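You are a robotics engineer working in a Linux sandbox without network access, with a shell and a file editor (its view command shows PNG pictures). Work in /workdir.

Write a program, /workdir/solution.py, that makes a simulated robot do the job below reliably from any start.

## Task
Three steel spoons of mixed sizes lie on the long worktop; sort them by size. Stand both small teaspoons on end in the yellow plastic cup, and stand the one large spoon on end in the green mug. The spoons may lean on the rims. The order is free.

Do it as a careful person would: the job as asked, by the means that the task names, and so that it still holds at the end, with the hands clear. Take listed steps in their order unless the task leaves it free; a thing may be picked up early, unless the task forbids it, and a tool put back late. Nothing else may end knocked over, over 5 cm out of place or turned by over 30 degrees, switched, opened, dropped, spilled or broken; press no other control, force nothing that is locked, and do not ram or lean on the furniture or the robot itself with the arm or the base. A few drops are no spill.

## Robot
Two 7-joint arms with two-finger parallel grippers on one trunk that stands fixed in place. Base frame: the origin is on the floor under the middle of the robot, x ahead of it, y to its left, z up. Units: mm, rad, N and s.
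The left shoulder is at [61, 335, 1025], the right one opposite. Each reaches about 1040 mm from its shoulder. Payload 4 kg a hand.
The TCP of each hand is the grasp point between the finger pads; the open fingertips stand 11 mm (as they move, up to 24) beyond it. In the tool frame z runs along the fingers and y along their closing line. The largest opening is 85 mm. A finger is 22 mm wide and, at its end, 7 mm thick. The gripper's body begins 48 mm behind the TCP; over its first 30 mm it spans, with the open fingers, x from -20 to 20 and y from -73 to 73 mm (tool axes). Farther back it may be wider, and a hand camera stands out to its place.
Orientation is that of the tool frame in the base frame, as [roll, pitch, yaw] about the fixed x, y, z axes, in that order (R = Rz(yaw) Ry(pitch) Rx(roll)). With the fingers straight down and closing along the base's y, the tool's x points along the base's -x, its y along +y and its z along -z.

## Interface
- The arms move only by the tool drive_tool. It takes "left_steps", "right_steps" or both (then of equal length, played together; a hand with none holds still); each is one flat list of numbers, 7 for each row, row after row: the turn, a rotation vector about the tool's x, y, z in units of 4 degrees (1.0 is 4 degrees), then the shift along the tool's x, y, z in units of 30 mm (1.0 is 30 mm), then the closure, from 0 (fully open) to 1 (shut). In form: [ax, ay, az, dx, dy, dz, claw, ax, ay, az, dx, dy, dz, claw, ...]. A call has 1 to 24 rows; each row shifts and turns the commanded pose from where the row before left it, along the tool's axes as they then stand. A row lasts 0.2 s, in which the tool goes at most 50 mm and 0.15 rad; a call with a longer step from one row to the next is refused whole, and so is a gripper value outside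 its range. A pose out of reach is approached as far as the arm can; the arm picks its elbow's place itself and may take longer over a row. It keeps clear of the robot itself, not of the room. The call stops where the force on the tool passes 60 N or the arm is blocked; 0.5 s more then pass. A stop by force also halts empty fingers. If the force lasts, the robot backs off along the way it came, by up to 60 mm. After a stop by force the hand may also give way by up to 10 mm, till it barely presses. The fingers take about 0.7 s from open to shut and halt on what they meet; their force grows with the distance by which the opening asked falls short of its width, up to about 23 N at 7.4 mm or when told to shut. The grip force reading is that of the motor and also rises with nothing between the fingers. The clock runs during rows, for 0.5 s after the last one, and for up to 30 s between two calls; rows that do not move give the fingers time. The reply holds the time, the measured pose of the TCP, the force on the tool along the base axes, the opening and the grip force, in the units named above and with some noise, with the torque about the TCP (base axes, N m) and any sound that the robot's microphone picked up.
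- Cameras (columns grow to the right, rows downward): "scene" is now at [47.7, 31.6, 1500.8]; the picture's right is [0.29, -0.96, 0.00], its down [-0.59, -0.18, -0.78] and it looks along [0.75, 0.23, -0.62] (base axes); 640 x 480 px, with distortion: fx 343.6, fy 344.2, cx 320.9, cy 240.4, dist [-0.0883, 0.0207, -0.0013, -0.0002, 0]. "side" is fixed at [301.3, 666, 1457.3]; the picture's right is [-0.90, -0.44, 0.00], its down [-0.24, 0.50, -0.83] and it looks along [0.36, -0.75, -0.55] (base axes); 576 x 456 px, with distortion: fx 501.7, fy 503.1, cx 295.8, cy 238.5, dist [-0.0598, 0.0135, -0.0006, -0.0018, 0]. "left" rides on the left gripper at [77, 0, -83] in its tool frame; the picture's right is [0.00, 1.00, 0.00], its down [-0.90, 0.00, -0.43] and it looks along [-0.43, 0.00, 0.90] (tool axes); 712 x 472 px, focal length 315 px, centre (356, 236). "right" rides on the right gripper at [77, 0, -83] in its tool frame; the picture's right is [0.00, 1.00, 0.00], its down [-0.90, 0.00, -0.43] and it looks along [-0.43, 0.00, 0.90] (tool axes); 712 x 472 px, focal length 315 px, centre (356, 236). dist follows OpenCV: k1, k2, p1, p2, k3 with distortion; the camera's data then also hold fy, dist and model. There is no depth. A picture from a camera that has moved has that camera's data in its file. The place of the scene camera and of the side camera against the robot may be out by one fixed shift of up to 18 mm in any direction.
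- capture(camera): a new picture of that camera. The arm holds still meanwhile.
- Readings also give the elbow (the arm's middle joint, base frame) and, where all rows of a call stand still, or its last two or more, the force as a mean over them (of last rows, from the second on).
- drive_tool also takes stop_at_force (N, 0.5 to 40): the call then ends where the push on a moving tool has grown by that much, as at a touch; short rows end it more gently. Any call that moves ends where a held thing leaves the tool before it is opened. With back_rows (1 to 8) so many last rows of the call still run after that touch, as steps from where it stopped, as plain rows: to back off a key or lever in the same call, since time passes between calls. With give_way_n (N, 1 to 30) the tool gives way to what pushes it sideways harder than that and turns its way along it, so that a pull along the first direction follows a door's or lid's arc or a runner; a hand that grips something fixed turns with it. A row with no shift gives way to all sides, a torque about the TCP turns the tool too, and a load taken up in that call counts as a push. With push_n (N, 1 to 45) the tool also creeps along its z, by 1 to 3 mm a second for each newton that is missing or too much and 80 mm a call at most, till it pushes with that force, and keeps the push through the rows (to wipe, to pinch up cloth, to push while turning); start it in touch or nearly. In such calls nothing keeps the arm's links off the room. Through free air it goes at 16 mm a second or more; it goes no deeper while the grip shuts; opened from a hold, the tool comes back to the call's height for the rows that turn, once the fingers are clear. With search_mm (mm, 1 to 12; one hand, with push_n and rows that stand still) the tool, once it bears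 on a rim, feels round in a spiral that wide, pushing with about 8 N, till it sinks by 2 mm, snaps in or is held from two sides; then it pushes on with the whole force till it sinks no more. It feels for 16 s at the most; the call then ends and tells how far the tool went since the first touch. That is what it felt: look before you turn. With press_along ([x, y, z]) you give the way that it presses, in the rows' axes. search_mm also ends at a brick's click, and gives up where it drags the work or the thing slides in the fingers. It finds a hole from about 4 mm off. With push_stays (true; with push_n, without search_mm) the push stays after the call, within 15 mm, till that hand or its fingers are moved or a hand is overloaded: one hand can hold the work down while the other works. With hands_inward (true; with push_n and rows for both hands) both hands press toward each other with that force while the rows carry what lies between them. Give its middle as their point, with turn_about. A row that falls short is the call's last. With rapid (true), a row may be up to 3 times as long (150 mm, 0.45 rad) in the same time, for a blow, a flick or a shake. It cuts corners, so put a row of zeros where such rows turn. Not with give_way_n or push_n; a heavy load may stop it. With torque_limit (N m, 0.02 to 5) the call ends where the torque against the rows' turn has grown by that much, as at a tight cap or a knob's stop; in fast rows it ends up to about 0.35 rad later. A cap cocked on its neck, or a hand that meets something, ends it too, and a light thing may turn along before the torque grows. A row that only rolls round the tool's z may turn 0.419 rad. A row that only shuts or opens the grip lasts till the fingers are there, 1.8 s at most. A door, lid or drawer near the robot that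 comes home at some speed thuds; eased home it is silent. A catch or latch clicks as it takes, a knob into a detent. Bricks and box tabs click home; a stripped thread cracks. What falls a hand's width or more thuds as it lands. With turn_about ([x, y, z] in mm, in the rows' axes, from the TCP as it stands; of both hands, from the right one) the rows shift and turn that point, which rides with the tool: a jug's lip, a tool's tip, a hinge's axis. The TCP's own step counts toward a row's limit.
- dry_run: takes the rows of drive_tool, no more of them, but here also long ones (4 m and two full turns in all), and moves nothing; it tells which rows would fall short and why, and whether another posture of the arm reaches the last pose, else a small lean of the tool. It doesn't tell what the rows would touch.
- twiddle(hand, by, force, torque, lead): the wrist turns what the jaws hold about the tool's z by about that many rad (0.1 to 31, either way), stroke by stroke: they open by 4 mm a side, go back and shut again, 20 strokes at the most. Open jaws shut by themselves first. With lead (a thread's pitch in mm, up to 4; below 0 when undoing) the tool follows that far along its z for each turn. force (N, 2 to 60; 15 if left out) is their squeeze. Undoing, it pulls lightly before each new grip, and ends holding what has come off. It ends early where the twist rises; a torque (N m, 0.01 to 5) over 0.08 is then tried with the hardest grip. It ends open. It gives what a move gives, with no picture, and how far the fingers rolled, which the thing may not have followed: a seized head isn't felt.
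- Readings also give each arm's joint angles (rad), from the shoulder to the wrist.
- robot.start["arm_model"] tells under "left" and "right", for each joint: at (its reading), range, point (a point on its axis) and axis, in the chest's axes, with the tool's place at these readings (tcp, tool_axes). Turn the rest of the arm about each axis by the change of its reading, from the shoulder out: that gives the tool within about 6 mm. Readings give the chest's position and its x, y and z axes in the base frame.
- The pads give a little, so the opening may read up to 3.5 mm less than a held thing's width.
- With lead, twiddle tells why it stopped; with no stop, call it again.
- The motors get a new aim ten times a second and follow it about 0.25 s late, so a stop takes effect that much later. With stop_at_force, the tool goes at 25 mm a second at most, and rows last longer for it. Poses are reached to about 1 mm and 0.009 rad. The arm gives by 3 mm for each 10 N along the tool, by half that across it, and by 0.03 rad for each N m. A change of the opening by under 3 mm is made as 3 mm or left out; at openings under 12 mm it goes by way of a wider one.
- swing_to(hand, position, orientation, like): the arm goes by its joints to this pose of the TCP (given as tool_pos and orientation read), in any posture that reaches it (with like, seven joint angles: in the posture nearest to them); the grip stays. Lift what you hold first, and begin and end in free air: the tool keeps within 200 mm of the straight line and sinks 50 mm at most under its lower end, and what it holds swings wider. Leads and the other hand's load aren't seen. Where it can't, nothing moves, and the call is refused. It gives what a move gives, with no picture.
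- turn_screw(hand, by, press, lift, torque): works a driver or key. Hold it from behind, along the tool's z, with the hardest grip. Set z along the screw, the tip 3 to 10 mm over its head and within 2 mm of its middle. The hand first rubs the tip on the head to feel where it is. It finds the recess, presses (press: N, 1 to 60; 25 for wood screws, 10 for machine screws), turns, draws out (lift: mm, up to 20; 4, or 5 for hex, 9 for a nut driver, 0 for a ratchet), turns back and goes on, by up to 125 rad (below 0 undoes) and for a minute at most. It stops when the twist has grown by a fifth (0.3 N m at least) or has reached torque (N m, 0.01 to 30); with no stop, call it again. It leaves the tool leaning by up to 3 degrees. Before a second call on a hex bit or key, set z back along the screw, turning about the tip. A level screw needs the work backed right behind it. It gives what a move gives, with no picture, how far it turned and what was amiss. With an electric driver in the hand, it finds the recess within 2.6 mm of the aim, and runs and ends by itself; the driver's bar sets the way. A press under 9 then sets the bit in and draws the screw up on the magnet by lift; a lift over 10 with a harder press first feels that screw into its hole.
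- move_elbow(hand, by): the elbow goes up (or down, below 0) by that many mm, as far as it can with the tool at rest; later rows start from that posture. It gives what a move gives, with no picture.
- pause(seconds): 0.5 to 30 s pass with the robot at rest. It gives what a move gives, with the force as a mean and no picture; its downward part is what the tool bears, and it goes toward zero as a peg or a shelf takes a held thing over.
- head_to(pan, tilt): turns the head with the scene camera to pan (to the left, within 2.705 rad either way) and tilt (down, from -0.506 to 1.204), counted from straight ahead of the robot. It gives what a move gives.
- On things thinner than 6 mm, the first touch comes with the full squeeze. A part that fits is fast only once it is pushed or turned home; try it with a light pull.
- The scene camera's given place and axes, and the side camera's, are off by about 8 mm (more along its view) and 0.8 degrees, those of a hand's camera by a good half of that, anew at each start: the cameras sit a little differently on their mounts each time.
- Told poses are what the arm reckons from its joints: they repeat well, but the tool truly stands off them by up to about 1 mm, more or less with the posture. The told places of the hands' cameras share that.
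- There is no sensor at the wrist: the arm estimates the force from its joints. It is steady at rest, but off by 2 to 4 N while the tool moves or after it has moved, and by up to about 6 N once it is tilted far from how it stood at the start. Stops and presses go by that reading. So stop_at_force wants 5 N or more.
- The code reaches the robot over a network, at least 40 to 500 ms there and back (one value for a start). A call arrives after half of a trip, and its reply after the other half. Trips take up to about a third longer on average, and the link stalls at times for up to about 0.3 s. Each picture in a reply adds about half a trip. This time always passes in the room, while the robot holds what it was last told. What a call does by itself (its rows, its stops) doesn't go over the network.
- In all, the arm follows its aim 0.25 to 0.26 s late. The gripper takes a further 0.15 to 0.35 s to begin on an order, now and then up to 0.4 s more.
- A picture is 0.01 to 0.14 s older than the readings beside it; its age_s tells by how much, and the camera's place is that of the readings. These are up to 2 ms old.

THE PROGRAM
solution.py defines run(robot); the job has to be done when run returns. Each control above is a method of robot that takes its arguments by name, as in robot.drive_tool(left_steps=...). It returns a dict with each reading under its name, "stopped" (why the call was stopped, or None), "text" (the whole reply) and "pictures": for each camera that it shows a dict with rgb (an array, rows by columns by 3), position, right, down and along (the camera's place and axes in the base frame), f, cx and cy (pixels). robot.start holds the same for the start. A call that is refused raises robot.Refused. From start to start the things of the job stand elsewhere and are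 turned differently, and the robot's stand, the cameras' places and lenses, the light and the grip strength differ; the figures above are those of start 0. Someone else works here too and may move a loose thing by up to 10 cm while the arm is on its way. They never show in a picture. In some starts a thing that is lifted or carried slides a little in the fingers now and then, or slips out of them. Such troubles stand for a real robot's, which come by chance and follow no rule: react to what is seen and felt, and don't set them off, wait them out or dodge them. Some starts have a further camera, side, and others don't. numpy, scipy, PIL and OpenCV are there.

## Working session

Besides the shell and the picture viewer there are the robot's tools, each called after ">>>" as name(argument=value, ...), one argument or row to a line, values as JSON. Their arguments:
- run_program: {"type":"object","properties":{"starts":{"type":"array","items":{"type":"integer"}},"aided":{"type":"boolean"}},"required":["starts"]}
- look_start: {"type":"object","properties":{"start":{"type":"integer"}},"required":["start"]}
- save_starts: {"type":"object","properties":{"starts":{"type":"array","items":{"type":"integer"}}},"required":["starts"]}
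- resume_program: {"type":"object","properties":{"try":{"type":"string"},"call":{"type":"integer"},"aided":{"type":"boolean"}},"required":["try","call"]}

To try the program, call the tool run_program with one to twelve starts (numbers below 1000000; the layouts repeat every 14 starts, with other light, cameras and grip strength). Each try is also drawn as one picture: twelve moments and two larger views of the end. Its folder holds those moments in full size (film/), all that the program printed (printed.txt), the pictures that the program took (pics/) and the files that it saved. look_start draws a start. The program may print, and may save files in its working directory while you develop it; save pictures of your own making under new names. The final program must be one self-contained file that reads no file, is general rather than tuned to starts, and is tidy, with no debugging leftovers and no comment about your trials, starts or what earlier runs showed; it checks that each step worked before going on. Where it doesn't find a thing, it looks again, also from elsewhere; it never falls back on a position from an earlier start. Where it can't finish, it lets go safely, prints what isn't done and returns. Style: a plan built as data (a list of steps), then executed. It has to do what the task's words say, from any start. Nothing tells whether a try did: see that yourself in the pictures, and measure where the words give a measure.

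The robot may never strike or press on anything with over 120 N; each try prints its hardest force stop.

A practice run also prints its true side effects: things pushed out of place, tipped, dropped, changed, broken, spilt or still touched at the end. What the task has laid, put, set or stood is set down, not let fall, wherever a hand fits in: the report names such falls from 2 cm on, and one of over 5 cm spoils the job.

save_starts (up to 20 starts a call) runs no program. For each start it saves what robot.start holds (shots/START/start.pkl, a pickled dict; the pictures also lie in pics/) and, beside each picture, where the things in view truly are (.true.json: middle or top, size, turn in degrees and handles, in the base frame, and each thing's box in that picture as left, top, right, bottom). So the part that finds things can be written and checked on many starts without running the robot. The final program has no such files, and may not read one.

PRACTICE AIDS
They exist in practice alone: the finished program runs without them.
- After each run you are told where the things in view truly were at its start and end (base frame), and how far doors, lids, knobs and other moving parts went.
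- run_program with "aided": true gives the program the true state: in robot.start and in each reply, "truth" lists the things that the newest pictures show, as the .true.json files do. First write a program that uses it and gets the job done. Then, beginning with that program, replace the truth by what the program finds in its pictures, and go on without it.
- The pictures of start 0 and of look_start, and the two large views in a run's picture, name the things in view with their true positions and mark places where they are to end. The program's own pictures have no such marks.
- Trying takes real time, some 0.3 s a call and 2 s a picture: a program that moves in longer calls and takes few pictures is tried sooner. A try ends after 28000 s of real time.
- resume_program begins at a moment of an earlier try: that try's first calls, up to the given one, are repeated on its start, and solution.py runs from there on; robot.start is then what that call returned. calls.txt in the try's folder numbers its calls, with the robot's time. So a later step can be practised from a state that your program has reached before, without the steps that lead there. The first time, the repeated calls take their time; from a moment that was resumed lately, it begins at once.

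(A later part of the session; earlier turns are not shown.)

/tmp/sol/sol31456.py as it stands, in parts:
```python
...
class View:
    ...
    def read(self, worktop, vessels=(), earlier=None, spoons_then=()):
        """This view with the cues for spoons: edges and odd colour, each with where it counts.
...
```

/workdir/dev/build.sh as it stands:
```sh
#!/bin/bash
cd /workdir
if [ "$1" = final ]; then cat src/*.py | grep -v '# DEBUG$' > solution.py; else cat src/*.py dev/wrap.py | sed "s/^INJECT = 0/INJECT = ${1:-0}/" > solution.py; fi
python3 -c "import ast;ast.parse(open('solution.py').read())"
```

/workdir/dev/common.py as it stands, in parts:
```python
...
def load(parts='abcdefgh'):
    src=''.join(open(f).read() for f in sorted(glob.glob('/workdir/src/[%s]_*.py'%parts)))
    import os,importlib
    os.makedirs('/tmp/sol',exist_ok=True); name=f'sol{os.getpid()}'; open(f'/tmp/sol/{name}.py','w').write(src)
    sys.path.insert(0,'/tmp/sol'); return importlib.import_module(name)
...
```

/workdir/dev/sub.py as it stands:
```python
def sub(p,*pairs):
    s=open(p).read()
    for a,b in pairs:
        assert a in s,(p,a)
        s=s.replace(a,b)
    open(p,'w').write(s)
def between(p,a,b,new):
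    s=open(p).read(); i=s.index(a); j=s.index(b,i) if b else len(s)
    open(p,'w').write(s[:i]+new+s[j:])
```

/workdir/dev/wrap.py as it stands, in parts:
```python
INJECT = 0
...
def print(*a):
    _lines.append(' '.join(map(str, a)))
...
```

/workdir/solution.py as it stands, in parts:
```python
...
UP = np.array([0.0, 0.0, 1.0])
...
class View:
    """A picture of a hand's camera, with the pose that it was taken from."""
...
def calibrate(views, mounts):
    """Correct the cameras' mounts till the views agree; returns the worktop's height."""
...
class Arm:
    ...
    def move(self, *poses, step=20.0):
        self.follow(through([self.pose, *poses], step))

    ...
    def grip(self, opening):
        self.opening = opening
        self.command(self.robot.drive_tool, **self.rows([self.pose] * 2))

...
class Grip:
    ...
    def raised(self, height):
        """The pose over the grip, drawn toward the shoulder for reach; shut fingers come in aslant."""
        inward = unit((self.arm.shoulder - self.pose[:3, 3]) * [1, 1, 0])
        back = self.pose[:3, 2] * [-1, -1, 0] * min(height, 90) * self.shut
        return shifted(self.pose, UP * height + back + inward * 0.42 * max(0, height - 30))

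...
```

View /workdir/v/ends_017.png

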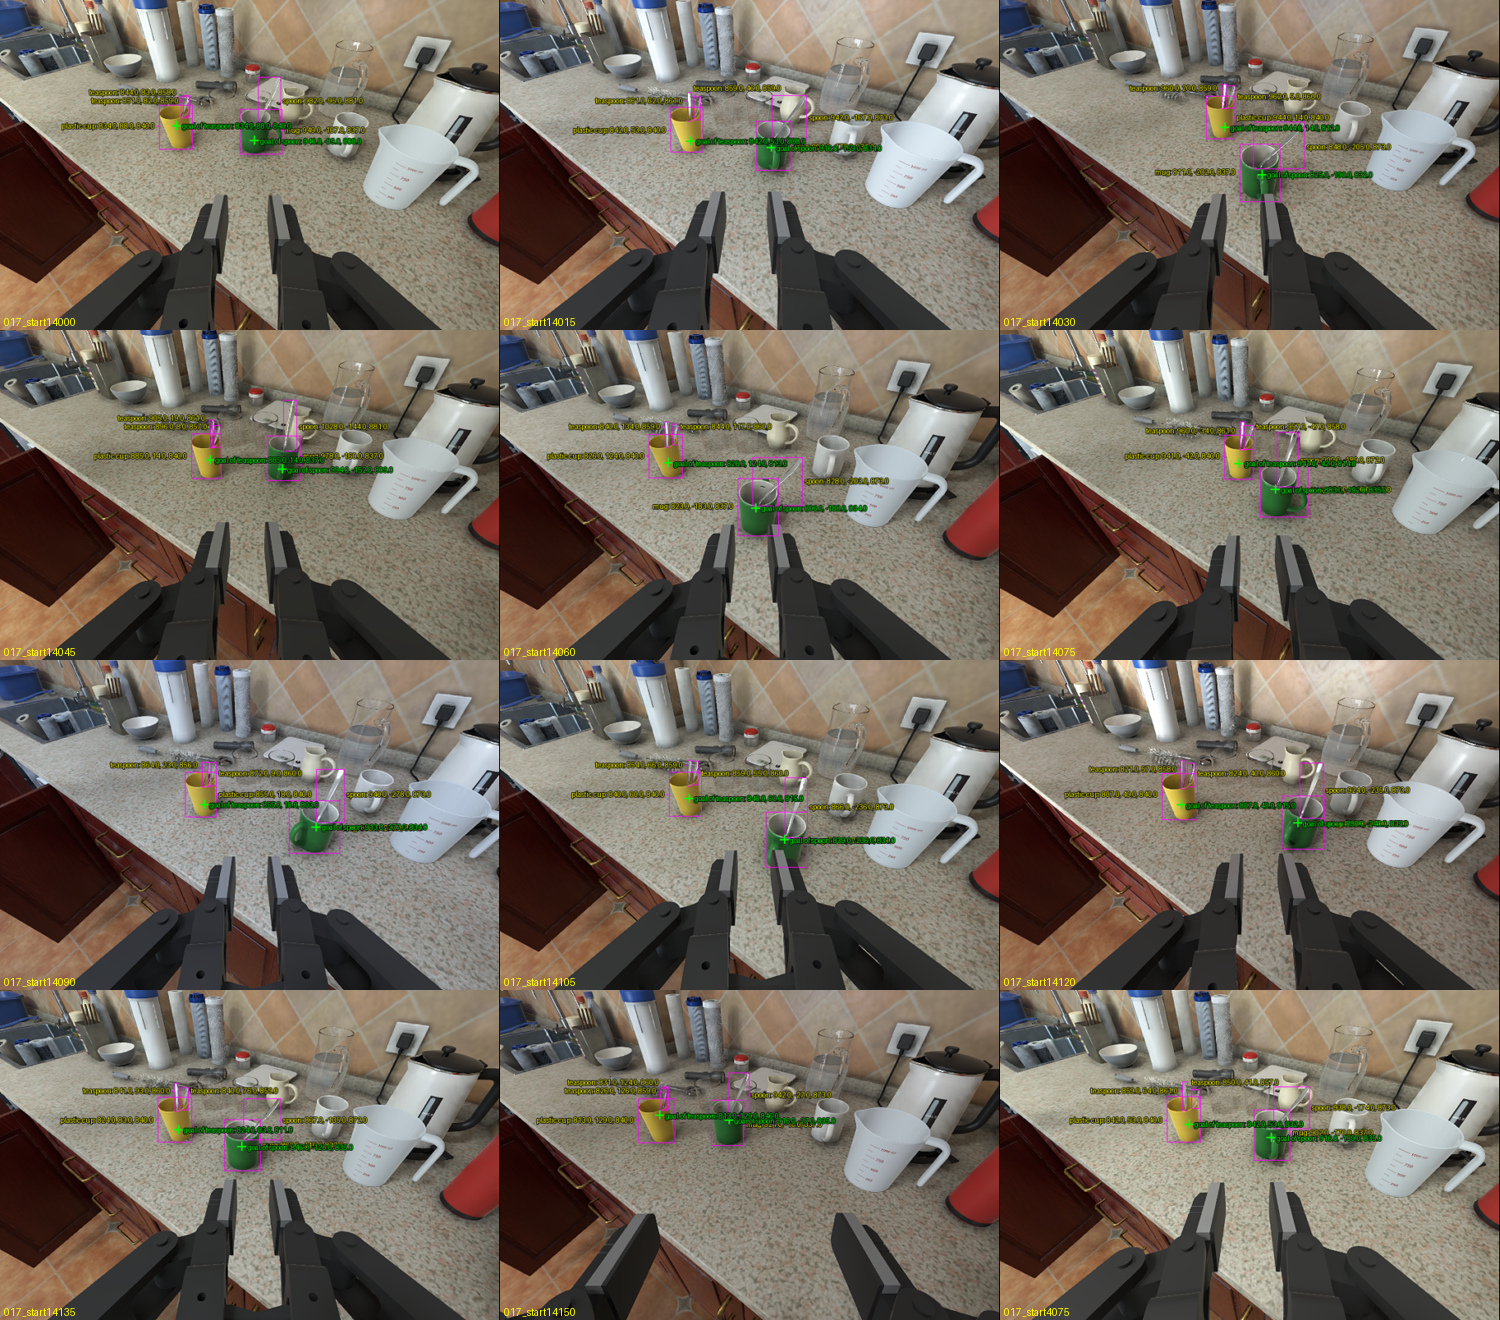

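```bash
cd /workdir && python - <<'E'
from PIL import Image
import json
fs=['071_right','074_right','109_right','112_right','146_right','149_right']
sheet=Image.new('RGB',(712*2,472*3))
for i,f in enumerate(fs):
    sheet.paste(Image.open(f'runs/017_start14105/pics/{f}.png'),((i%2)*712,(i//2)*472))
    print(f,open(f'runs/017_start14105/pics/{f}.json').read().strip())
sheet.save('v/s14105.png')
E
```

```text
071_right {"position": [839.6, -403.6, 987.7], "right": [-0.5319, -0.8468, -0.0014], "down": [-0.84, 0.5275, 0.1265], "along": [-0.1064, 0.0685, -0.992], "f": 315.2, "cx": 356.0, "cy": 236.0, "age_s": 0.024}
074_right {"position": [852.3, -403.5, 934.1], "right": [-0.5314, -0.847, -0.001], "down": [-0.8403, 0.5271, 0.1269], "along": [-0.107, 0.0682, -0.9919], "f": 315.2, "cx": 356.0, "cy": 236.0, "age_s": 0.026}
109_right {"position": [680.4, -322.6, 964.7], "right": [0.5295, 0.8483, -0.0031], "down": [0.767, -0.4772, 0.4289], "along": [0.3624, -0.2295, -0.9033], "f": 315.2, "cx": 356.0, "cy": 236.0, "age_s": 0.031}
112_right {"position": [699.8, -324.2, 912.6], "right": [0.5367, 0.8438, 0.0051], "down": [0.7621, -0.4873, 0.4265], "along": [0.3624, -0.225, -0.9045], "f": 315.2, "cx": 356.0, "cy": 236.0, "age_s": 0.034}
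146_right {"position": [802.4, -399.9, 977.6], "right": [-0.5357, -0.8444, 0.0028], "down": [-0.8109, 0.5153, 0.2776], "along": [-0.2358, 0.1464, -0.9607], "f": 315.2, "cx": 356.0, "cy": 236.0, "age_s": 0.035}
149_right {"position": [817.4, -400.6, 923.9], "right": [-0.5286, -0.8489, -0.0033], "down": [-0.814, 0.5057, 0.2859], "along": [-0.241, 0.1538, -0.9583], "f": 315.2, "cx": 356.0, "cy": 236.0, "age_s": 0.025}
```

View /workdir/v/s14105.png

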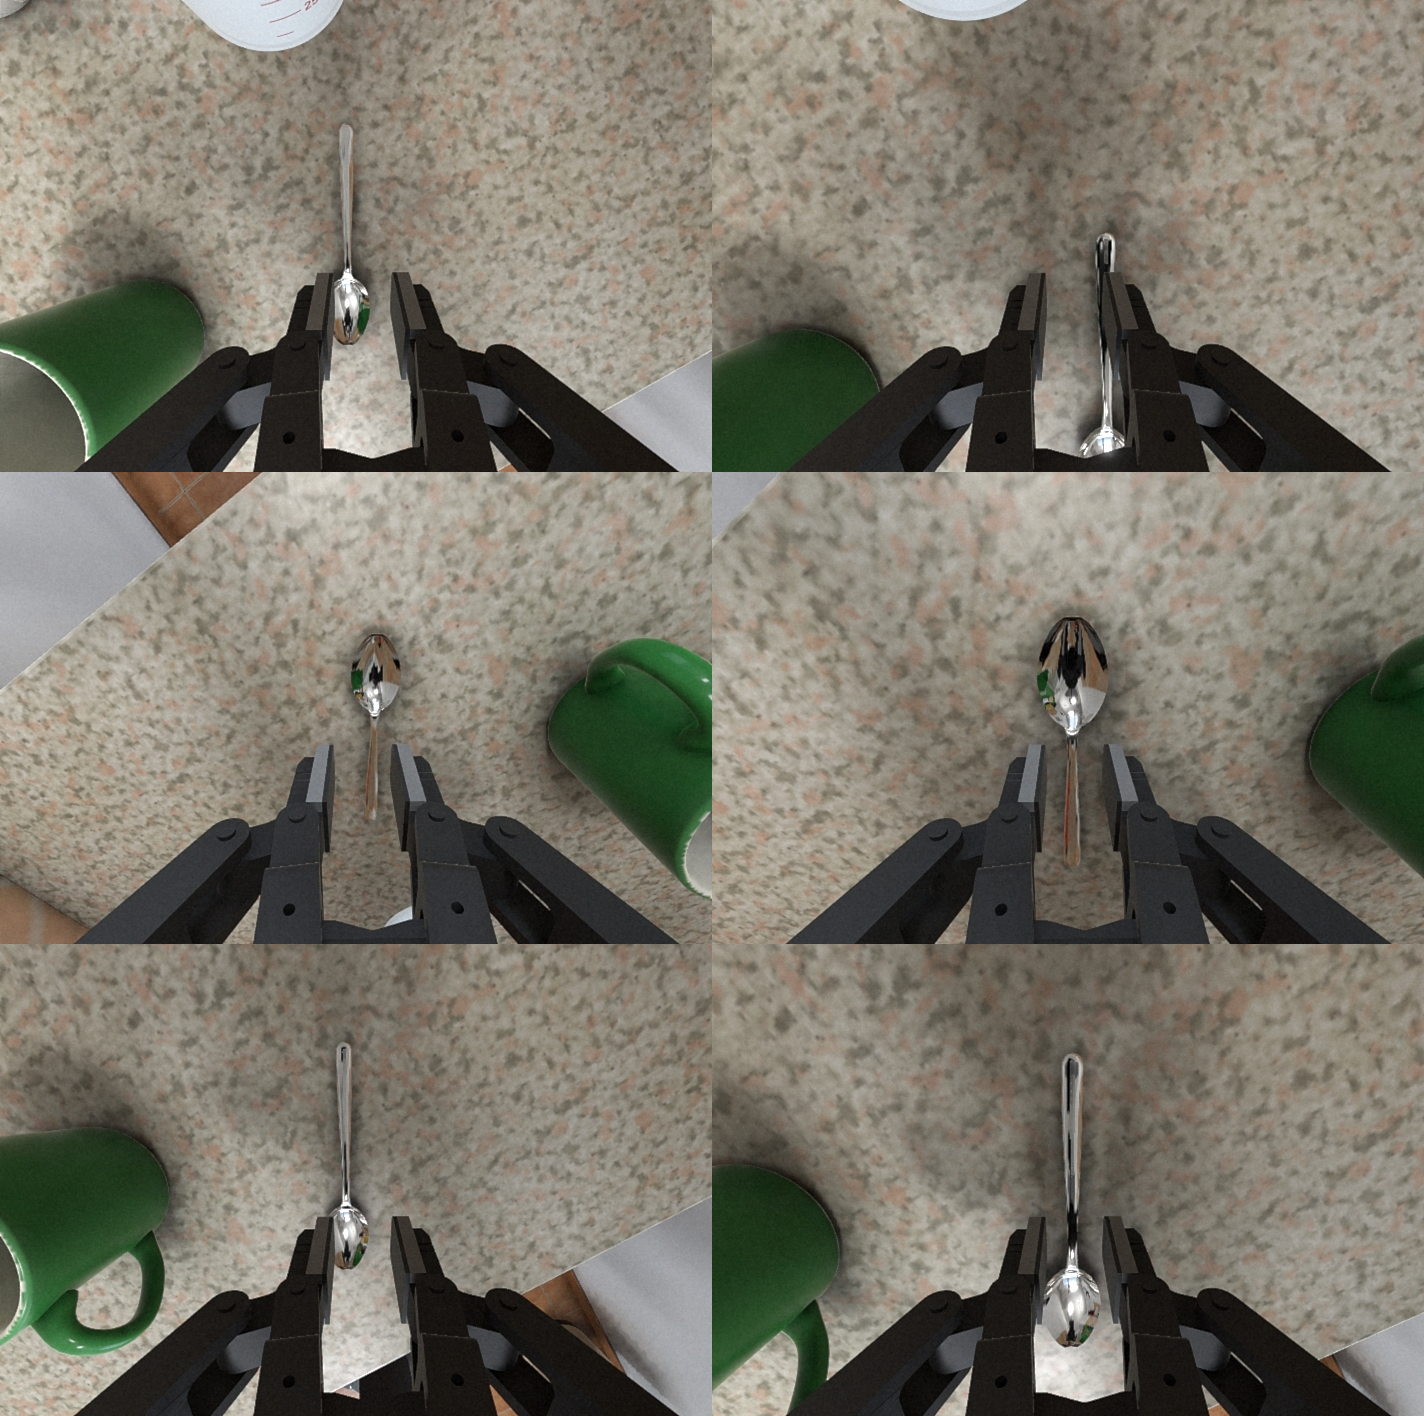

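```bash
cd /workdir && python - <<'E'
import pickle,glob,numpy as np
from scipy.spatial.transform import Rotation as R
out=[]
for f in sorted(glob.glob('runs/01[1-4]_*/log.pkl')):
    log=pickle.load(open(f,'rb')); h=[e for e in log if e['name']=='capture'][-1]['height']; row=[]
    for i,e in enumerate(log):
        if e['name']=='drive_tool' and e['stack'][:1]==['pinch'] and 'stop_at_force' in e['kw']:
            hand='left' if 'left_steps' in e['kw'] else 'right'
            p0=np.array(log[i-1]['reply'][hand+'_tool_pos']); p1=np.array(e['reply'][hand+'_tool_pos'])
            want=np.linalg.norm(np.reshape(e['kw'][hand+'_steps'],(-1,7))[:,3:6].sum(0))*30
            row.append(f"{want-(p0[2]-p1[2]):.1f}{'*' if e['reply']['stopped'] else ''}")
    print(f.split('/')[1],round(h,1),' '.join(row)); del log
E
```

```text
011_start14 790.0 2.9 2.8 3.0
011_start15 790.9 1.8 1.8 2.0 1.2 2.1
011_start17 790.1 2.9 2.5 3.2
011_start19 789.7 3.5 3.4 3.7 3.6 3.6* 3.6*
011_start22 790.8 1.6 1.8 1.8 1.5 1.9 1.9 1.8
011_start24 790.4 2.8
011_start26 791.5 0.7 1.1 1.6 1.3 1.3*
011_start27 789.8 3.4 2.9 2.9 3.3 3.5
012_start12 790.2 2.6 2.8 3.2 3.3* 2.8
012_start2 789.3 2.8 3.3 2.8 2.7
012_start24 790.5 2.4 2.6 2.5 2.1 2.5
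012_start7 791.0 1.9 1.7 2.0 1.7 2.0 1.9 2.2 2.1 2.1
013_start15 790.6 2.0 1.9 1.9 1.9 1.9 1.8 1.9 1.7 8.2* 9.2* 7.1* 8.4* 6.6*
013_start17 789.9 3.3 3.2
013_start19 789.8 3.5 3.5 3.6 3.2 3.4 3.7 3.4* 3.1
013_start22 790.7 1.8 2.0 1.7 2.0 1.8
013_start26 791.4 1.1 0.7 1.3 1.8 1.9 1.8 1.6* 1.8 1.5 1.7
013_start27 789.7 3.7 2.8 3.2 3.6 3.4 3.0 2.7 3.6 3.6
014_start15 790.7 1.8 1.6 1.8 1.8 2.0 1.8 1.5 1.8 1.6 1.7 1.6 1.7 1.7 1.9 2.0 2.1 2.1
014_start17 789.9 3.2 2.9 3.2 3.2 3.3 3.2 2.6 2.8 3.3*
014_start19 789.7 3.6* 3.6 3.9* 2.8 3.5* 3.5* 3.7* 3.5 3.5 3.2
014_start22 790.5 2.2 2.2 2.2 2.1 2.2 2.1 2.3
014_start26 791.5 1.0 1.0 1.5 1.4 1.5 1.6 1.5* 1.6 1.3 1.9 1.3
014_start27 789.5 3.7 3.8 3.8 3.1 3.2 3.7 3.7* 3.7 3.9* 3.7 4.0
```

```bash
cd /workdir && cmp solution.py /tmp/solution_v5.py && cat > dev/heights.py <<'E'
from common import *
from PIL import Image
S=load()
for d in sorted(sum((glob.glob(f'/workdir/runs/{a}_start*') for a in sys.argv[1:]),[])):
    fs=[f for f in sorted(glob.glob(d+'/pics/*.png')) if '/000_' not in f][:10]
    mounts={h:np.eye(4) for h in S.SIDE}; views=[]
    for f in fs:
        p=json.load(open(f[:-3]+'json')); p['rgb']=np.array(Image.open(f).convert('RGB'))
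        views.append(S.View(f.split('_')[-1][:-4],p,mounts))
    z=S.calibrate(views,mounts)
    print(d.split('/')[-1],round(z,1),*(m[:3,3] for m in mounts.values()),flush=True)
E
(python dev/heights.py 015 > /tmp/r1.txt 2>&1 & python dev/heights.py 016 017 > /tmp/r2.txt 2>&1; wait); cat /tmp/r1.txt /tmp/r2.txt; grep -n "def pinch" -A16 src/f_job.py
```

```text
015_start28 792.0 [ 1.72 -3.11 -7.01] [ 1.52  3.21 -7.85]
015_start29 790.6 [ 2.88 -0.34 -9.26] [-0.61 -3.79  6.8 ]
015_start30 790.4 [ 1.86 -0.69 -2.  ] [-1.9  -2.28  0.89]
015_start31 789.1 [ 3.77  3.03 -3.04] [  3.05  -0.55 -10.62]
015_start32 790.7 [-2.18 -3.32  4.18] [ 0.6  -2.49  9.  ]
015_start33 789.4 [1.02 1.16 0.71] [ 2.75  3.96 -3.85]
015_start34 790.4 [-1.57 -1.19 -8.31] [ 0.21  0.02 -2.88]
015_start35 790.2 [-1.92  2.82  8.37] [ 2.32 -2.16  4.5 ]
015_start36 790.0 [ 5.3  -5.5   2.96] [ 1.36 -2.28 -3.69]
015_start37 790.5 [-0.24  0.47 -6.47] [ 3.71  4.44 -5.83]
015_start38 790.0 [-4.7  -2.06 -8.59] [-1.67 -2.75  2.24]
015_start39 789.4 [ 0.8  -2.81  4.15] [ 4.79 -1.35  1.85]
016_start10141 790.1 [ 0.98 -3.88 -2.19] [-6.54 -1.73 -0.87]
016_start1042 790.0 [-1.48  0.94  3.73] [ 1.61 -0.68  8.06]
016_start2053 789.9 [ 6.33 -4.33  2.07] [  0.06  -1.15 -13.79]
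016_start3064 790.2 [2.5  1.84 2.15] [ 0.09  3.48 -0.27]
016_start40 791.0 [ 1.06  3.4  -1.99] [-1.39 -0.25  8.98]
016_start4075 789.0 [ 1.79 -0.21 -4.62] [ 2.43  0.31 10.15]
016_start41 790.0 [-4.19  7.14  0.09] [ 0.93 -1.34  0.98]
016_start5086 790.6 [ 3.54 -1.94  2.88] [  4.28  -4.42 -18.15]
016_start6097 790.4 [-1.14  0.91  2.29] [3.92 2.43 5.37]
016_start7108 789.5 [-2.27 -4.36 12.77] [-1.61  0.42 -7.05]
016_start8119 789.3 [1.47 0.22 0.03] [-2.51  0.57 -0.85]
016_start9130 791.0 [-0.22  1.05 -3.33] [ 0.92 -0.75 -2.57]
017_start14000 789.8 [-1.97 -4.26 -1.65] [ 1.41 -1.43 -3.69]
017_start14015 791.2 [-0.16 -1.59 -8.14] [2.51 1.91 0.07]
017_start14030 791.0 [ 4.61 -3.77  2.86] [ 2.87 -1.32 -0.13]
017_start14045 790.2 [ 1.08 -5.58  5.93] [ 2.52 -0.07  0.89]
017_start14060 789.2 [ 1.81 -0.52 12.4 ] [ 1.18 -2.4  -4.25]
017_start14075 790.4 [-0.42  4.65 -5.99] [-4.58 -7.41  2.41]
017_start14090 790.3 [-0.3  -2.98 -6.42] [ -1.14  -2.57 -10.22]
017_start14105 788.2 [-1.83  1.41 -5.54] [-2.07  3.39 -4.01]
017_start14120 789.2 [-3.08  0.4  -6.73] [-5.37 -0.64 -0.27]
017_start14135 790.5 [-0.9  -1.26  0.41] [-1.86  1.52 -6.39]
017_start14150 790.3 [ -0.69   0.39 -16.88] [ 3.73 -3.73  9.54]
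017_start4075 789.1 [ 1.78 -0.8  -4.77] [ 2.42  0.58 10.17]
78:    def pinch(self):
79-        self.arm.move(self.grip.raised(5), step=5)
80-        if self.arm.feel(shifted(self.grip.pose, -3 * UP), 1.0, 6) > 6:
81-            raise Trouble("a finger met something above the worktop")
82-        self.arm.grip(0)
83-        if self.arm.squeeze < FIRM_SQUEEZE:
84-            print("WEAK", self.arm.squeeze)  # DEBUG
85-            self.arm.grip(PICK_OPENING)
86-            self.arm.move(shifted(self.arm.pose, 2 * UP))
87-            self.arm.grip(0)
88-        print("PINCH", self.arm.width, self.arm.squeeze)  # DEBUG
89-        if not self.arm.holding:
90-            raise Trouble("the fingers closed on nothing")
91-        self.held = self.grip.spoon.placed(np.linalg.inv(self.arm.pose) @ self.grip.spoon.pose)
92-        self.held.pose[1, 3] = self.grip.held.pose[1, 3]
93-        self.pinched_width, self.trail = self.arm.width, [self.arm.pose]
94-
```

```bash
cd /workdir && python - <<'E'
import sys; sys.path.insert(0,'dev')
from sub import sub
sub('src/f_job.py',('self.arm.move(self.grip.raised(5), step=5)','self.arm.move(self.grip.raised(7), step=5)'),
    ('-3 * UP), 1.0, 6) > 6:','-3 * UP), 1.0, 6) > 8:'))
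E
dev/build.sh final && diff /tmp/solution_v5.py solution.py; cp solution.py /tmp/solution_v6.py; grep -c "DEBUG\|INJECT" solution.py
```

```text
1261,1262c1261,1262
<         self.arm.move(self.grip.raised(5), step=5)
<         if self.arm.feel(shifted(self.grip.pose, -3 * UP), 1.0, 6) > 6:
---
>         self.arm.move(self.grip.raised(7), step=5)
>         if self.arm.feel(shifted(self.grip.pose, -3 * UP), 1.0, 6) > 8:
0
```

>>> run_program(
  starts=[14105,28011,28026,28041,28042,28057,28072,28087,28102,28117,28132,28147],
)

```text
start 14105: the program ran to its end; ended at 506 s after 185 calls; force stops 0; side effects: none; picture: runs/018_start14105/film.png
truly, at the start (base frame, mm): teaspoon middle [691.0, 372.0, 797.0], turned -72.0 degrees; plastic cup middle [840.0, 60.0, 840.0], turned 85.0 degrees; spoon middle [708.0, -37.0, 799.0], turned 48.0 degrees; mug middle [821.0, -238.0, 837.0], turned -175.0 degrees; teaspoon middle [823.0, -383.0, 797.0], turned 148.0 degrees
truly, at the end (base frame, mm): teaspoon middle [860.0, 55.0, 860.0], turned 162.0 degrees; plastic cup middle [840.0, 60.0, 840.0], turned 85.0 degrees; spoon middle [866.0, -235.0, 873.0], turned -169.0 degrees; mug middle [821.0, -238.0, 837.0], turned -175.0 degrees; teaspoon middle [854.0, 66.0, 858.0], turned -152.0 degrees
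truly, parts that move: top drawer slides from 0 (shut) to 400 (open) mm: 0 at the start, 0 to 0 on the way, 0 at the end; middle drawer slides from 0 (shut) to 400 (open) mm: 0 at the start, 0 to 0 on the way, 0 at the end; kitchen scale tare button slides from 0 (shut) to 2 (open) mm: -0 at the start, -0 to -0 on the way, -0 at the end; kettle switch turns from 0 (shut) to 14 (open) degrees: 0 at the start, 0 to 0 on the way, 0 at the end; kettle lid turns from 0 (shut) to 82 (open) degrees: -0 at the start, -0 to -0 on the way, -0 at the end; corner cupboard door turns from 0 (shut) to 80 (open) degrees: 0 at the start, 0 to 0 on the way, 0 at the end; filter cupboard door turns from 0 (shut) to 88 (open) degrees: 0 at the start, 0 to 0 on the way, 0 at the end
Trying again with a teaspoon: the spoon is not where it was.
Done: 2 of 2 teaspoon(s) in the yellow cup.
Done: 1 of 1 large spoon(s) in the green mug.

start 28011: the program ran to its end; ended at 444 s after 150 calls; force stops 0; side effects: none; picture: runs/018_start28011/film.png
truly, at the start (base frame, mm): teaspoon middle [695.0, 146.0, 797.0], turned 155.0 degrees; plastic cup middle [819.0, 34.0, 840.0], turned -102.0 degrees; spoon middle [696.0, -51.0, 799.0], turned 93.0 degrees; mug middle [864.0, -239.0, 837.0], turned -158.0 degrees; teaspoon middle [699.0, -345.0, 797.0], turned -162.0 degrees
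truly, at the end (base frame, mm): teaspoon middle [828.0, 27.0, 856.0], turned 169.0 degrees; plastic cup middle [819.0, 34.0, 840.0], turned -102.0 degrees; spoon middle [907.0, -229.0, 873.0], turned -172.0 degrees; mug middle [864.0, -239.0, 837.0], turned -158.0 degrees; teaspoon middle [838.0, 41.0, 861.0], turned -152.0 degrees
truly, parts that move: top drawer slides from 0 (shut) to 400 (open) mm: 0 at the start, 0 to 0 on the way, 0 at the end; filter cupboard door turns from 0 (shut) to 88 (open) degrees: 0 at the start, 0 to 0 on the way, 0 at the end; kettle switch turns from 0 (shut) to 14 (open) degrees: 0 at the start, 0 to 0 on the way, 0 at the end; corner cupboard door turns from 0 (shut) to 80 (open) degrees: 0 at the start, 0 to 0 on the way, 0 at the end; middle drawer slides from 0 (shut) to 400 (open) mm: 0 at the start, 0 to 0 on the way, 0 at the end; kettle lid turns from 0 (shut) to 82 (open) degrees: -0 at the start, -0 to -0 on the way, -0 at the end
Done: 2 of 2 teaspoon(s) in the yellow cup.
Done: 1 of 1 large spoon(s) in the green mug.

start 28026: the program ran to its end; ended at 848 s after 264 calls; force stops 0; side effects: none; picture: runs/018_start28026/film.png
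truly, at the start (base frame, mm): teaspoon middle [707.0, 356.0, 797.0], turned 153.0 degrees; plastic cup middle [892.0, 99.0, 840.0], turned 158.0 degrees; spoon middle [695.0, 78.0, 799.0], turned -29.0 degrees; mug middle [817.0, -58.0, 837.0], turned -93.0 degrees; teaspoon middle [718.0, -240.0, 797.0], turned 166.0 degrees
truly, at the end (base frame, mm): teaspoon middle [904.0, 92.0, 857.0], turned 174.0 degrees; plastic cup middle [892.0, 99.0, 840.0], turned 158.0 degrees; spoon middle [843.0, -49.0, 873.0], turned 155.0 degrees; mug middle [817.0, -58.0, 837.0], turned -93.0 degrees; teaspoon middle [911.0, 108.0, 861.0], turned -162.0 degrees
truly, parts that move: filter cupboard door turns from 0 (shut) to 88 (open) degrees: 0 at the start, 0 to 0 on the way, 0 at the end; kettle switch turns from 0 (shut) to 14 (open) degrees: 0 at the start, 0 to 0 on the way, 0 at the end; corner cupboard door turns from 0 (shut) to 80 (open) degrees: 0 at the start, 0 to 0 on the way, 0 at the end; top drawer slides from 0 (shut) to 400 (open) mm: 0 at the start, 0 to 0 on the way, 0 at the end; middle drawer slides from 0 (shut) to 400 (open) mm: 0 at the start, 0 to 0 on the way, 0 at the end
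Trying again with a teaspoon: the spoon slipped out.
Trying again with a teaspoon: the spoon slipped out.
Done: 2 of 2 teaspoon(s) in the yellow cup.
Done: 1 of 1 large spoon(s) in the green mug.

start 28041: the program ran to its end; ended at 519 s after 183 calls; force stops 0; side effects: none; picture: runs/018_start28041/film.png
truly, at the start (base frame, mm): teaspoon middle [750.0, 375.0, 797.0], turned -131.0 degrees; plastic cup middle [839.0, 39.0, 840.0], turned -70.0 degrees; spoon middle [742.0, 43.0, 799.0], turned 97.0 degrees; mug middle [853.0, -182.0, 837.0], turned -142.0 degrees; teaspoon middle [697.0, -410.0, 797.0], turned -38.0 degrees
truly, at the end (base frame, mm): teaspoon middle [855.0, 35.0, 859.0], turned 166.0 degrees; plastic cup middle [839.0, 39.0, 840.0], turned -70.0 degrees; spoon middle [894.0, -167.0, 873.0], turned -167.0 degrees; mug middle [853.0, -182.0, 837.0], turned -141.0 degrees; teaspoon middle [856.0, 49.0, 860.0], turned -148.0 degrees
truly, parts that move: corner cupboard door turns from 0 (shut) to 80 (open) degrees: 0 at the start, 0 to 0 on the way, 0 at the end; kitchen scale tare button slides from 0 (shut) to 2 (open) mm: -0 at the start, -0 to -0 on the way, -0 at the end; top drawer slides from 0 (shut) to 400 (open) mm: 0 at the start, 0 to 0 on the way, 0 at the end; middle drawer slides from 0 (shut) to 400 (open) mm: 0 at the start, 0 to 0 on the way, 0 at the end; filter cupboard door turns from 0 (shut) to 88 (open) degrees: 0 at the start, 0 to 0 on the way, 0 at the end; kettle lid turns from 0 (shut) to 82 (open) degrees: -0 at the start, -0 to -0 on the way, -0 at the end
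Trying again with a teaspoon: the spoon is not where it was.
Done: 2 of 2 teaspoon(s) in the yellow cup.
Done: 1 of 1 large spoon(s) in the green mug.

start 28042: the program ran to its end; ended at 340 s after 150 calls; force stops 0; side effects: none; picture: runs/018_start28042/film.png
truly, at the start (base frame, mm): teaspoon middle [731.0, 241.0, 797.0], turned -124.0 degrees; plastic cup middle [834.0, 88.0, 840.0], turned -143.0 degrees; spoon middle [720.0, 20.0, 799.0], turned -90.0 degrees; mug middle [949.0, -107.0, 837.0], turned -82.0 degrees; teaspoon middle [650.0, -63.0, 797.0], turned -99.0 degrees
truly, at the end (base frame, mm): teaspoon middle [843.0, 87.0, 857.0], turned 161.0 degrees; plastic cup middle [834.0, 88.0, 840.0], turned -143.0 degrees; spoon middle [973.0, -92.0, 873.0], turned 174.0 degrees; mug middle [948.0, -107.0, 837.0], turned -82.0 degrees; teaspoon middle [851.0, 82.0, 859.0], turned 161.0 degrees
truly, parts that move: filter cupboard door turns from 0 (shut) to 88 (open) degrees: 0 at the start, 0 to 0 on the way, 0 at the end; top drawer slides from 0 (shut) to 400 (open) mm: 0 at the start, 0 to 0 on the way, 0 at the end; kitchen scale tare button slides from 0 (shut) to 2 (open) mm: -0 at the start, -0 to -0 on the way, -0 at the end; middle drawer slides from 0 (shut) to 400 (open) mm: 0 at the start, 0 to 0 on the way, 0 at the end
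Done: 2 of 2 teaspoon(s) in the yellow cup.
Done: 1 of 1 large spoon(s) in the green mug.

start 28057: the program ran to its end; ended at 410 s after 154 calls; force stops 0; side effects: none; picture: runs/018_start28057/film.png
truly, at the start (base frame, mm): teaspoon middle [703.0, 197.0, 797.0], turned 150.0 degrees; plastic cup middle [842.0, 53.0, 840.0], turned -167.0 degrees; spoon middle [752.0, -24.0, 799.0], turned -98.0 degrees; mug middle [902.0, -170.0, 837.0], turned -142.0 degrees; teaspoon middle [691.0, -363.0, 797.0], turned 42.0 degrees
truly, at the end (base frame, mm): teaspoon middle [855.0, 48.0, 857.0], turned 168.0 degrees; plastic cup middle [842.0, 53.0, 840.0], turned -168.0 degrees; spoon middle [938.0, -174.0, 873.0], turned 146.0 degrees; mug middle [902.0, -170.0, 837.0], turned -142.0 degrees; teaspoon middle [861.0, 62.0, 861.0], turned -150.0 degrees
truly, parts that move: corner cupboard door turns from 0 (shut) to 80 (open) degrees: 0 at the start, 0 to 0 on the way, 0 at the end; top drawer slides from 0 (shut) to 400 (open) mm: 0 at the start, 0 to 0 on the way, 0 at the end; kitchen scale tare button slides from 0 (shut) to 2 (open) mm: -0 at the start, -0 to -0 on the way, -0 at the end; middle drawer slides from 0 (shut) to 400 (open) mm: 0 at the start, 0 to 0 on the way, 0 at the end; filter cupboard door turns from 0 (shut) to 88 (open) degrees: 0 at the start, 0 to 0 on the way, 0 at the end; kettle lid turns from 0 (shut) to 82 (open) degrees: -0 at the start, -0 to -0 on the way, -0 at the end
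Done: 2 of 2 teaspoon(s) in the yellow cup.
Done: 1 of 1 large spoon(s) in the green mug.

start 28072: the program ran to its end; ended at 323 s after 133 calls; force stops 0; side effects: none; picture: runs/018_start28072/film.png
truly, at the start (base frame, mm): teaspoon middle [786.0, 224.0, 797.0], turned -81.0 degrees; plastic cup middle [944.0, 14.0, 840.0], turned 75.0 degrees; spoon middle [770.0, 20.0, 799.0], turned -90.0 degrees; mug middle [811.0, -202.0, 837.0], turned -139.0 degrees; teaspoon middle [690.0, -75.0, 797.0], turned 94.0 degrees
truly, at the end (base frame, mm): teaspoon middle [962.0, 7.0, 860.0], turned 154.0 degrees; plastic cup middle [944.0, 14.0, 840.0], turned 75.0 degrees; spoon middle [848.0, -205.0, 873.0], turned 141.0 degrees; mug middle [811.0, -202.0, 837.0], turned -139.0 degrees; teaspoon middle [958.0, 20.0, 858.0], turned -163.0 degrees
truly, parts that move: top drawer slides from 0 (shut) to 400 (open) mm: 0 at the start, 0 to 0 on the way, 0 at the end; middle drawer slides from 0 (shut) to 400 (open) mm: 0 at the start, 0 to 0 on the way, 0 at the end; filter cupboard door turns from 0 (shut) to 88 (open) degrees: 0 at the start, 0 to 0 on the way, 0 at the end
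Done: 2 of 2 teaspoon(s) in the yellow cup.
Done: 1 of 1 large spoon(s) in the green mug.

start 28087: the program ran to its end; ended at 413 s after 147 calls; force stops 0; side effects: none; picture: runs/018_start28087/film.png
truly, at the start (base frame, mm): teaspoon middle [737.0, 180.0, 797.0], turned -16.0 degrees; plastic cup middle [885.0, 14.0, 840.0], turned -6.0 degrees; spoon middle [767.0, -127.0, 799.0], turned 52.0 degrees; mug middle [978.0, -160.0, 837.0], turned -156.0 degrees; teaspoon middle [711.0, -323.0, 797.0], turned -49.0 degrees
truly, at the end (base frame, mm): teaspoon middle [899.0, 6.0, 858.0], turned 160.0 degrees; plastic cup middle [885.0, 14.0, 840.0], turned -6.0 degrees; spoon middle [1019.0, -144.0, 873.0], turned -162.0 degrees; mug middle [978.0, -160.0, 837.0], turned -156.0 degrees; teaspoon middle [903.0, 20.0, 860.0], turned -158.0 degrees
truly, parts that move: filter cupboard door turns from 0 (shut) to 88 (open) degrees: 0 at the start, 0 to 0 on the way, 0 at the end; top drawer slides from 0 (shut) to 400 (open) mm: 0 at the start, 0 to 0 on the way, 0 at the end; kettle lid turns from 0 (shut) to 82 (open) degrees: -0 at the start, -0 to -0 on the way, -0 at the end
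Trying again with a large spoon: the spoon is not where it was.
Done: 2 of 2 teaspoon(s) in the yellow cup.
Done: 1 of 1 large spoon(s) in the green mug.

start 28102: the program ran to its end; ended at 336 s after 135 calls; force stops 0; side effects: none; picture: runs/018_start28102/film.png
truly, at the start (base frame, mm): teaspoon middle [730.0, 437.0, 797.0], turned -64.0 degrees; plastic cup middle [825.0, 125.0, 840.0], turned 44.0 degrees; spoon middle [709.0, 84.0, 799.0], turned -88.0 degrees; mug middle [823.0, -183.0, 837.0], turned 17.0 degrees; teaspoon middle [709.0, -318.0, 797.0], turned 106.0 degrees
truly, at the end (base frame, mm): teaspoon middle [841.0, 119.0, 859.0], turned 164.0 degrees; plastic cup middle [825.0, 125.0, 840.0], turned 44.0 degrees; spoon middle [828.0, -204.0, 872.0], turned 144.0 degrees; mug middle [823.0, -183.0, 837.0], turned 17.0 degrees; teaspoon middle [842.0, 136.0, 861.0], turned -141.0 degrees
truly, parts that move: kettle switch turns from 0 (shut) to 14 (open) degrees: 0 at the start, 0 to 0 on the way, 0 at the end; corner cupboard door turns from 0 (shut) to 80 (open) degrees: 0 at the start, 0 to 0 on the way, 0 at the end; top drawer slides from 0 (shut) to 400 (open) mm: 0 at the start, 0 to 0 on the way, 0 at the end; middle drawer slides from 0 (shut) to 400 (open) mm: 0 at the start, 0 to 0 on the way, 0 at the end; filter cupboard door turns from 0 (shut) to 88 (open) degrees: 0 at the start, 0 to 0 on the way, 0 at the end; kettle lid turns from 0 (shut) to 82 (open) degrees: -0 at the start, -0 to -0 on the way, -0 at the end
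Done: 2 of 2 teaspoon(s) in the yellow cup.
Done: 1 of 1 large spoon(s) in the green mug.

start 28117: the program ran to its end; ended at 512 s after 165 calls; force stops 0; side effects: none; picture: runs/018_start28117/film.png
truly, at the start (base frame, mm): teaspoon middle [773.0, 146.0, 797.0], turned 126.0 degrees; plastic cup middle [941.0, -42.0, 840.0], turned -172.0 degrees; spoon middle [755.0, -92.0, 799.0], turned 77.0 degrees; mug middle [881.0, -210.0, 837.0], turned -96.0 degrees; teaspoon middle [756.0, -420.0, 797.0], turned -95.0 degrees
truly, at the end (base frame, mm): teaspoon middle [951.0, -43.0, 856.0], turned 168.0 degrees; plastic cup middle [941.0, -42.0, 840.0], turned -172.0 degrees; spoon middle [910.0, -188.0, 873.0], turned -175.0 degrees; mug middle [881.0, -210.0, 837.0], turned -96.0 degrees; teaspoon middle [958.0, -35.0, 860.0], turned -152.0 degrees
truly, parts that move: filter cupboard door turns from 0 (shut) to 88 (open) degrees: 0 at the start, 0 to 0 on the way, 0 at the end; kitchen scale tare button slides from 0 (shut) to 2 (open) mm: -0 at the start, -0 to -0 on the way, -0 at the end; top drawer slides from 0 (shut) to 400 (open) mm: 0 at the start, 0 to 0 on the way, 0 at the end; middle drawer slides from 0 (shut) to 400 (open) mm: 0 at the start, 0 to 0 on the way, 0 at the end
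Trying again with a teaspoon: the spoon is not where it was.
Done: 2 of 2 teaspoon(s) in the yellow cup.
Done: 1 of 1 large spoon(s) in the green mug.

start 28132: the program ran to its end; ended at 441 s after 152 calls; force stops 0; side effects: none; picture: runs/018_start28132/film.png
truly, at the start (base frame, mm): teaspoon middle [782.0, 295.0, 797.0], turned -163.0 degrees; plastic cup middle [855.0, 18.0, 840.0], turned -163.0 degrees; spoon middle [733.0, 8.0, 799.0], turned 65.0 degrees; mug middle [896.0, -270.0, 837.0], turned 157.0 degrees; teaspoon middle [801.0, -486.0, 797.0], turned 148.0 degrees
truly, at the end (base frame, mm): teaspoon middle [877.0, 14.0, 861.0], turned 159.0 degrees; plastic cup middle [856.0, 18.0, 840.0], turned -163.0 degrees; spoon middle [938.0, -270.0, 873.0], turned -165.0 degrees; mug middle [896.0, -270.0, 837.0], turned 157.0 degrees; teaspoon middle [873.0, 25.0, 860.0], turned -163.0 degrees
truly, parts that move: top drawer slides from 0 (shut) to 400 (open) mm: 0 at the start, 0 to 0 on the way, 0 at the end; middle drawer slides from 0 (shut) to 400 (open) mm: 0 at the start, 0 to 0 on the way, 0 at the end; kettle switch turns from 0 (shut) to 14 (open) degrees: 0 at the start, 0 to 0 on the way, 0 at the end; corner cupboard door turns from 0 (shut) to 80 (open) degrees: 0 at the start, 0 to 0 on the way, 0 at the end; filter cupboard door turns from 0 (shut) to 88 (open) degrees: 0 at the start, 0 to 0 on the way, 0 at the end; kettle lid turns from 0 (shut) to 82 (open) degrees: -0 at the start, -0 to -0 on the way, -0 at the end
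Done: 2 of 2 teaspoon(s) in the yellow cup.
Done: 1 of 1 large spoon(s) in the green mug.

start 28147: the program ran to its end; ended at 463 s after 165 calls; force stops 0; side effects: none; picture: runs/018_start28147/film.png
truly, at the start (base frame, mm): teaspoon middle [691.0, 372.0, 797.0], turned -72.0 degrees; plastic cup middle [840.0, 60.0, 840.0], turned 85.0 degrees; spoon middle [708.0, -37.0, 799.0], turned 48.0 degrees; mug middle [821.0, -238.0, 837.0], turned -175.0 degrees; teaspoon middle [823.0, -383.0, 797.0], turned 148.0 degrees
truly, at the end (base frame, mm): teaspoon middle [858.0, 54.0, 860.0], turned 154.0 degrees; plastic cup middle [840.0, 60.0, 840.0], turned 85.0 degrees; spoon middle [866.0, -236.0, 873.0], turned -173.0 degrees; mug middle [821.0, -238.0, 837.0], turned -175.0 degrees; teaspoon middle [848.0, 69.0, 857.0], turned -165.0 degrees
truly, parts that move: top drawer slides from 0 (shut) to 400 (open) mm: 0 at the start, 0 to 0 on the way, 0 at the end; middle drawer slides from 0 (shut) to 400 (open) mm: 0 at the start, 0 to 0 on the way, 0 at the end; kitchen scale tare button slides from 0 (shut) to 2 (open) mm: -0 at the start, -0 to -0 on the way, -0 at the end; kettle switch turns from 0 (shut) to 14 (open) degrees: 0 at the start, 0 to 0 on the way, 0 at the end; kettle lid turns from 0 (shut) to 82 (open) degrees: -0 at the start, -0 to -0 on the way, -0 at the end; filter cupboard door turns from 0 (shut) to 88 (open) degrees: 0 at the start, 0 to 0 on the way, 0 at the end; corner cupboard door turns from 0 (shut) to 80 (open) degrees: 0 at the start, 0 to 0 on the way, 0 at the end
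Trying again with a teaspoon: the spoon is not where it was.
Done: 2 of 2 teaspoon(s) in the yellow cup.
Done: 1 of 1 large spoon(s) in the green mug.
```

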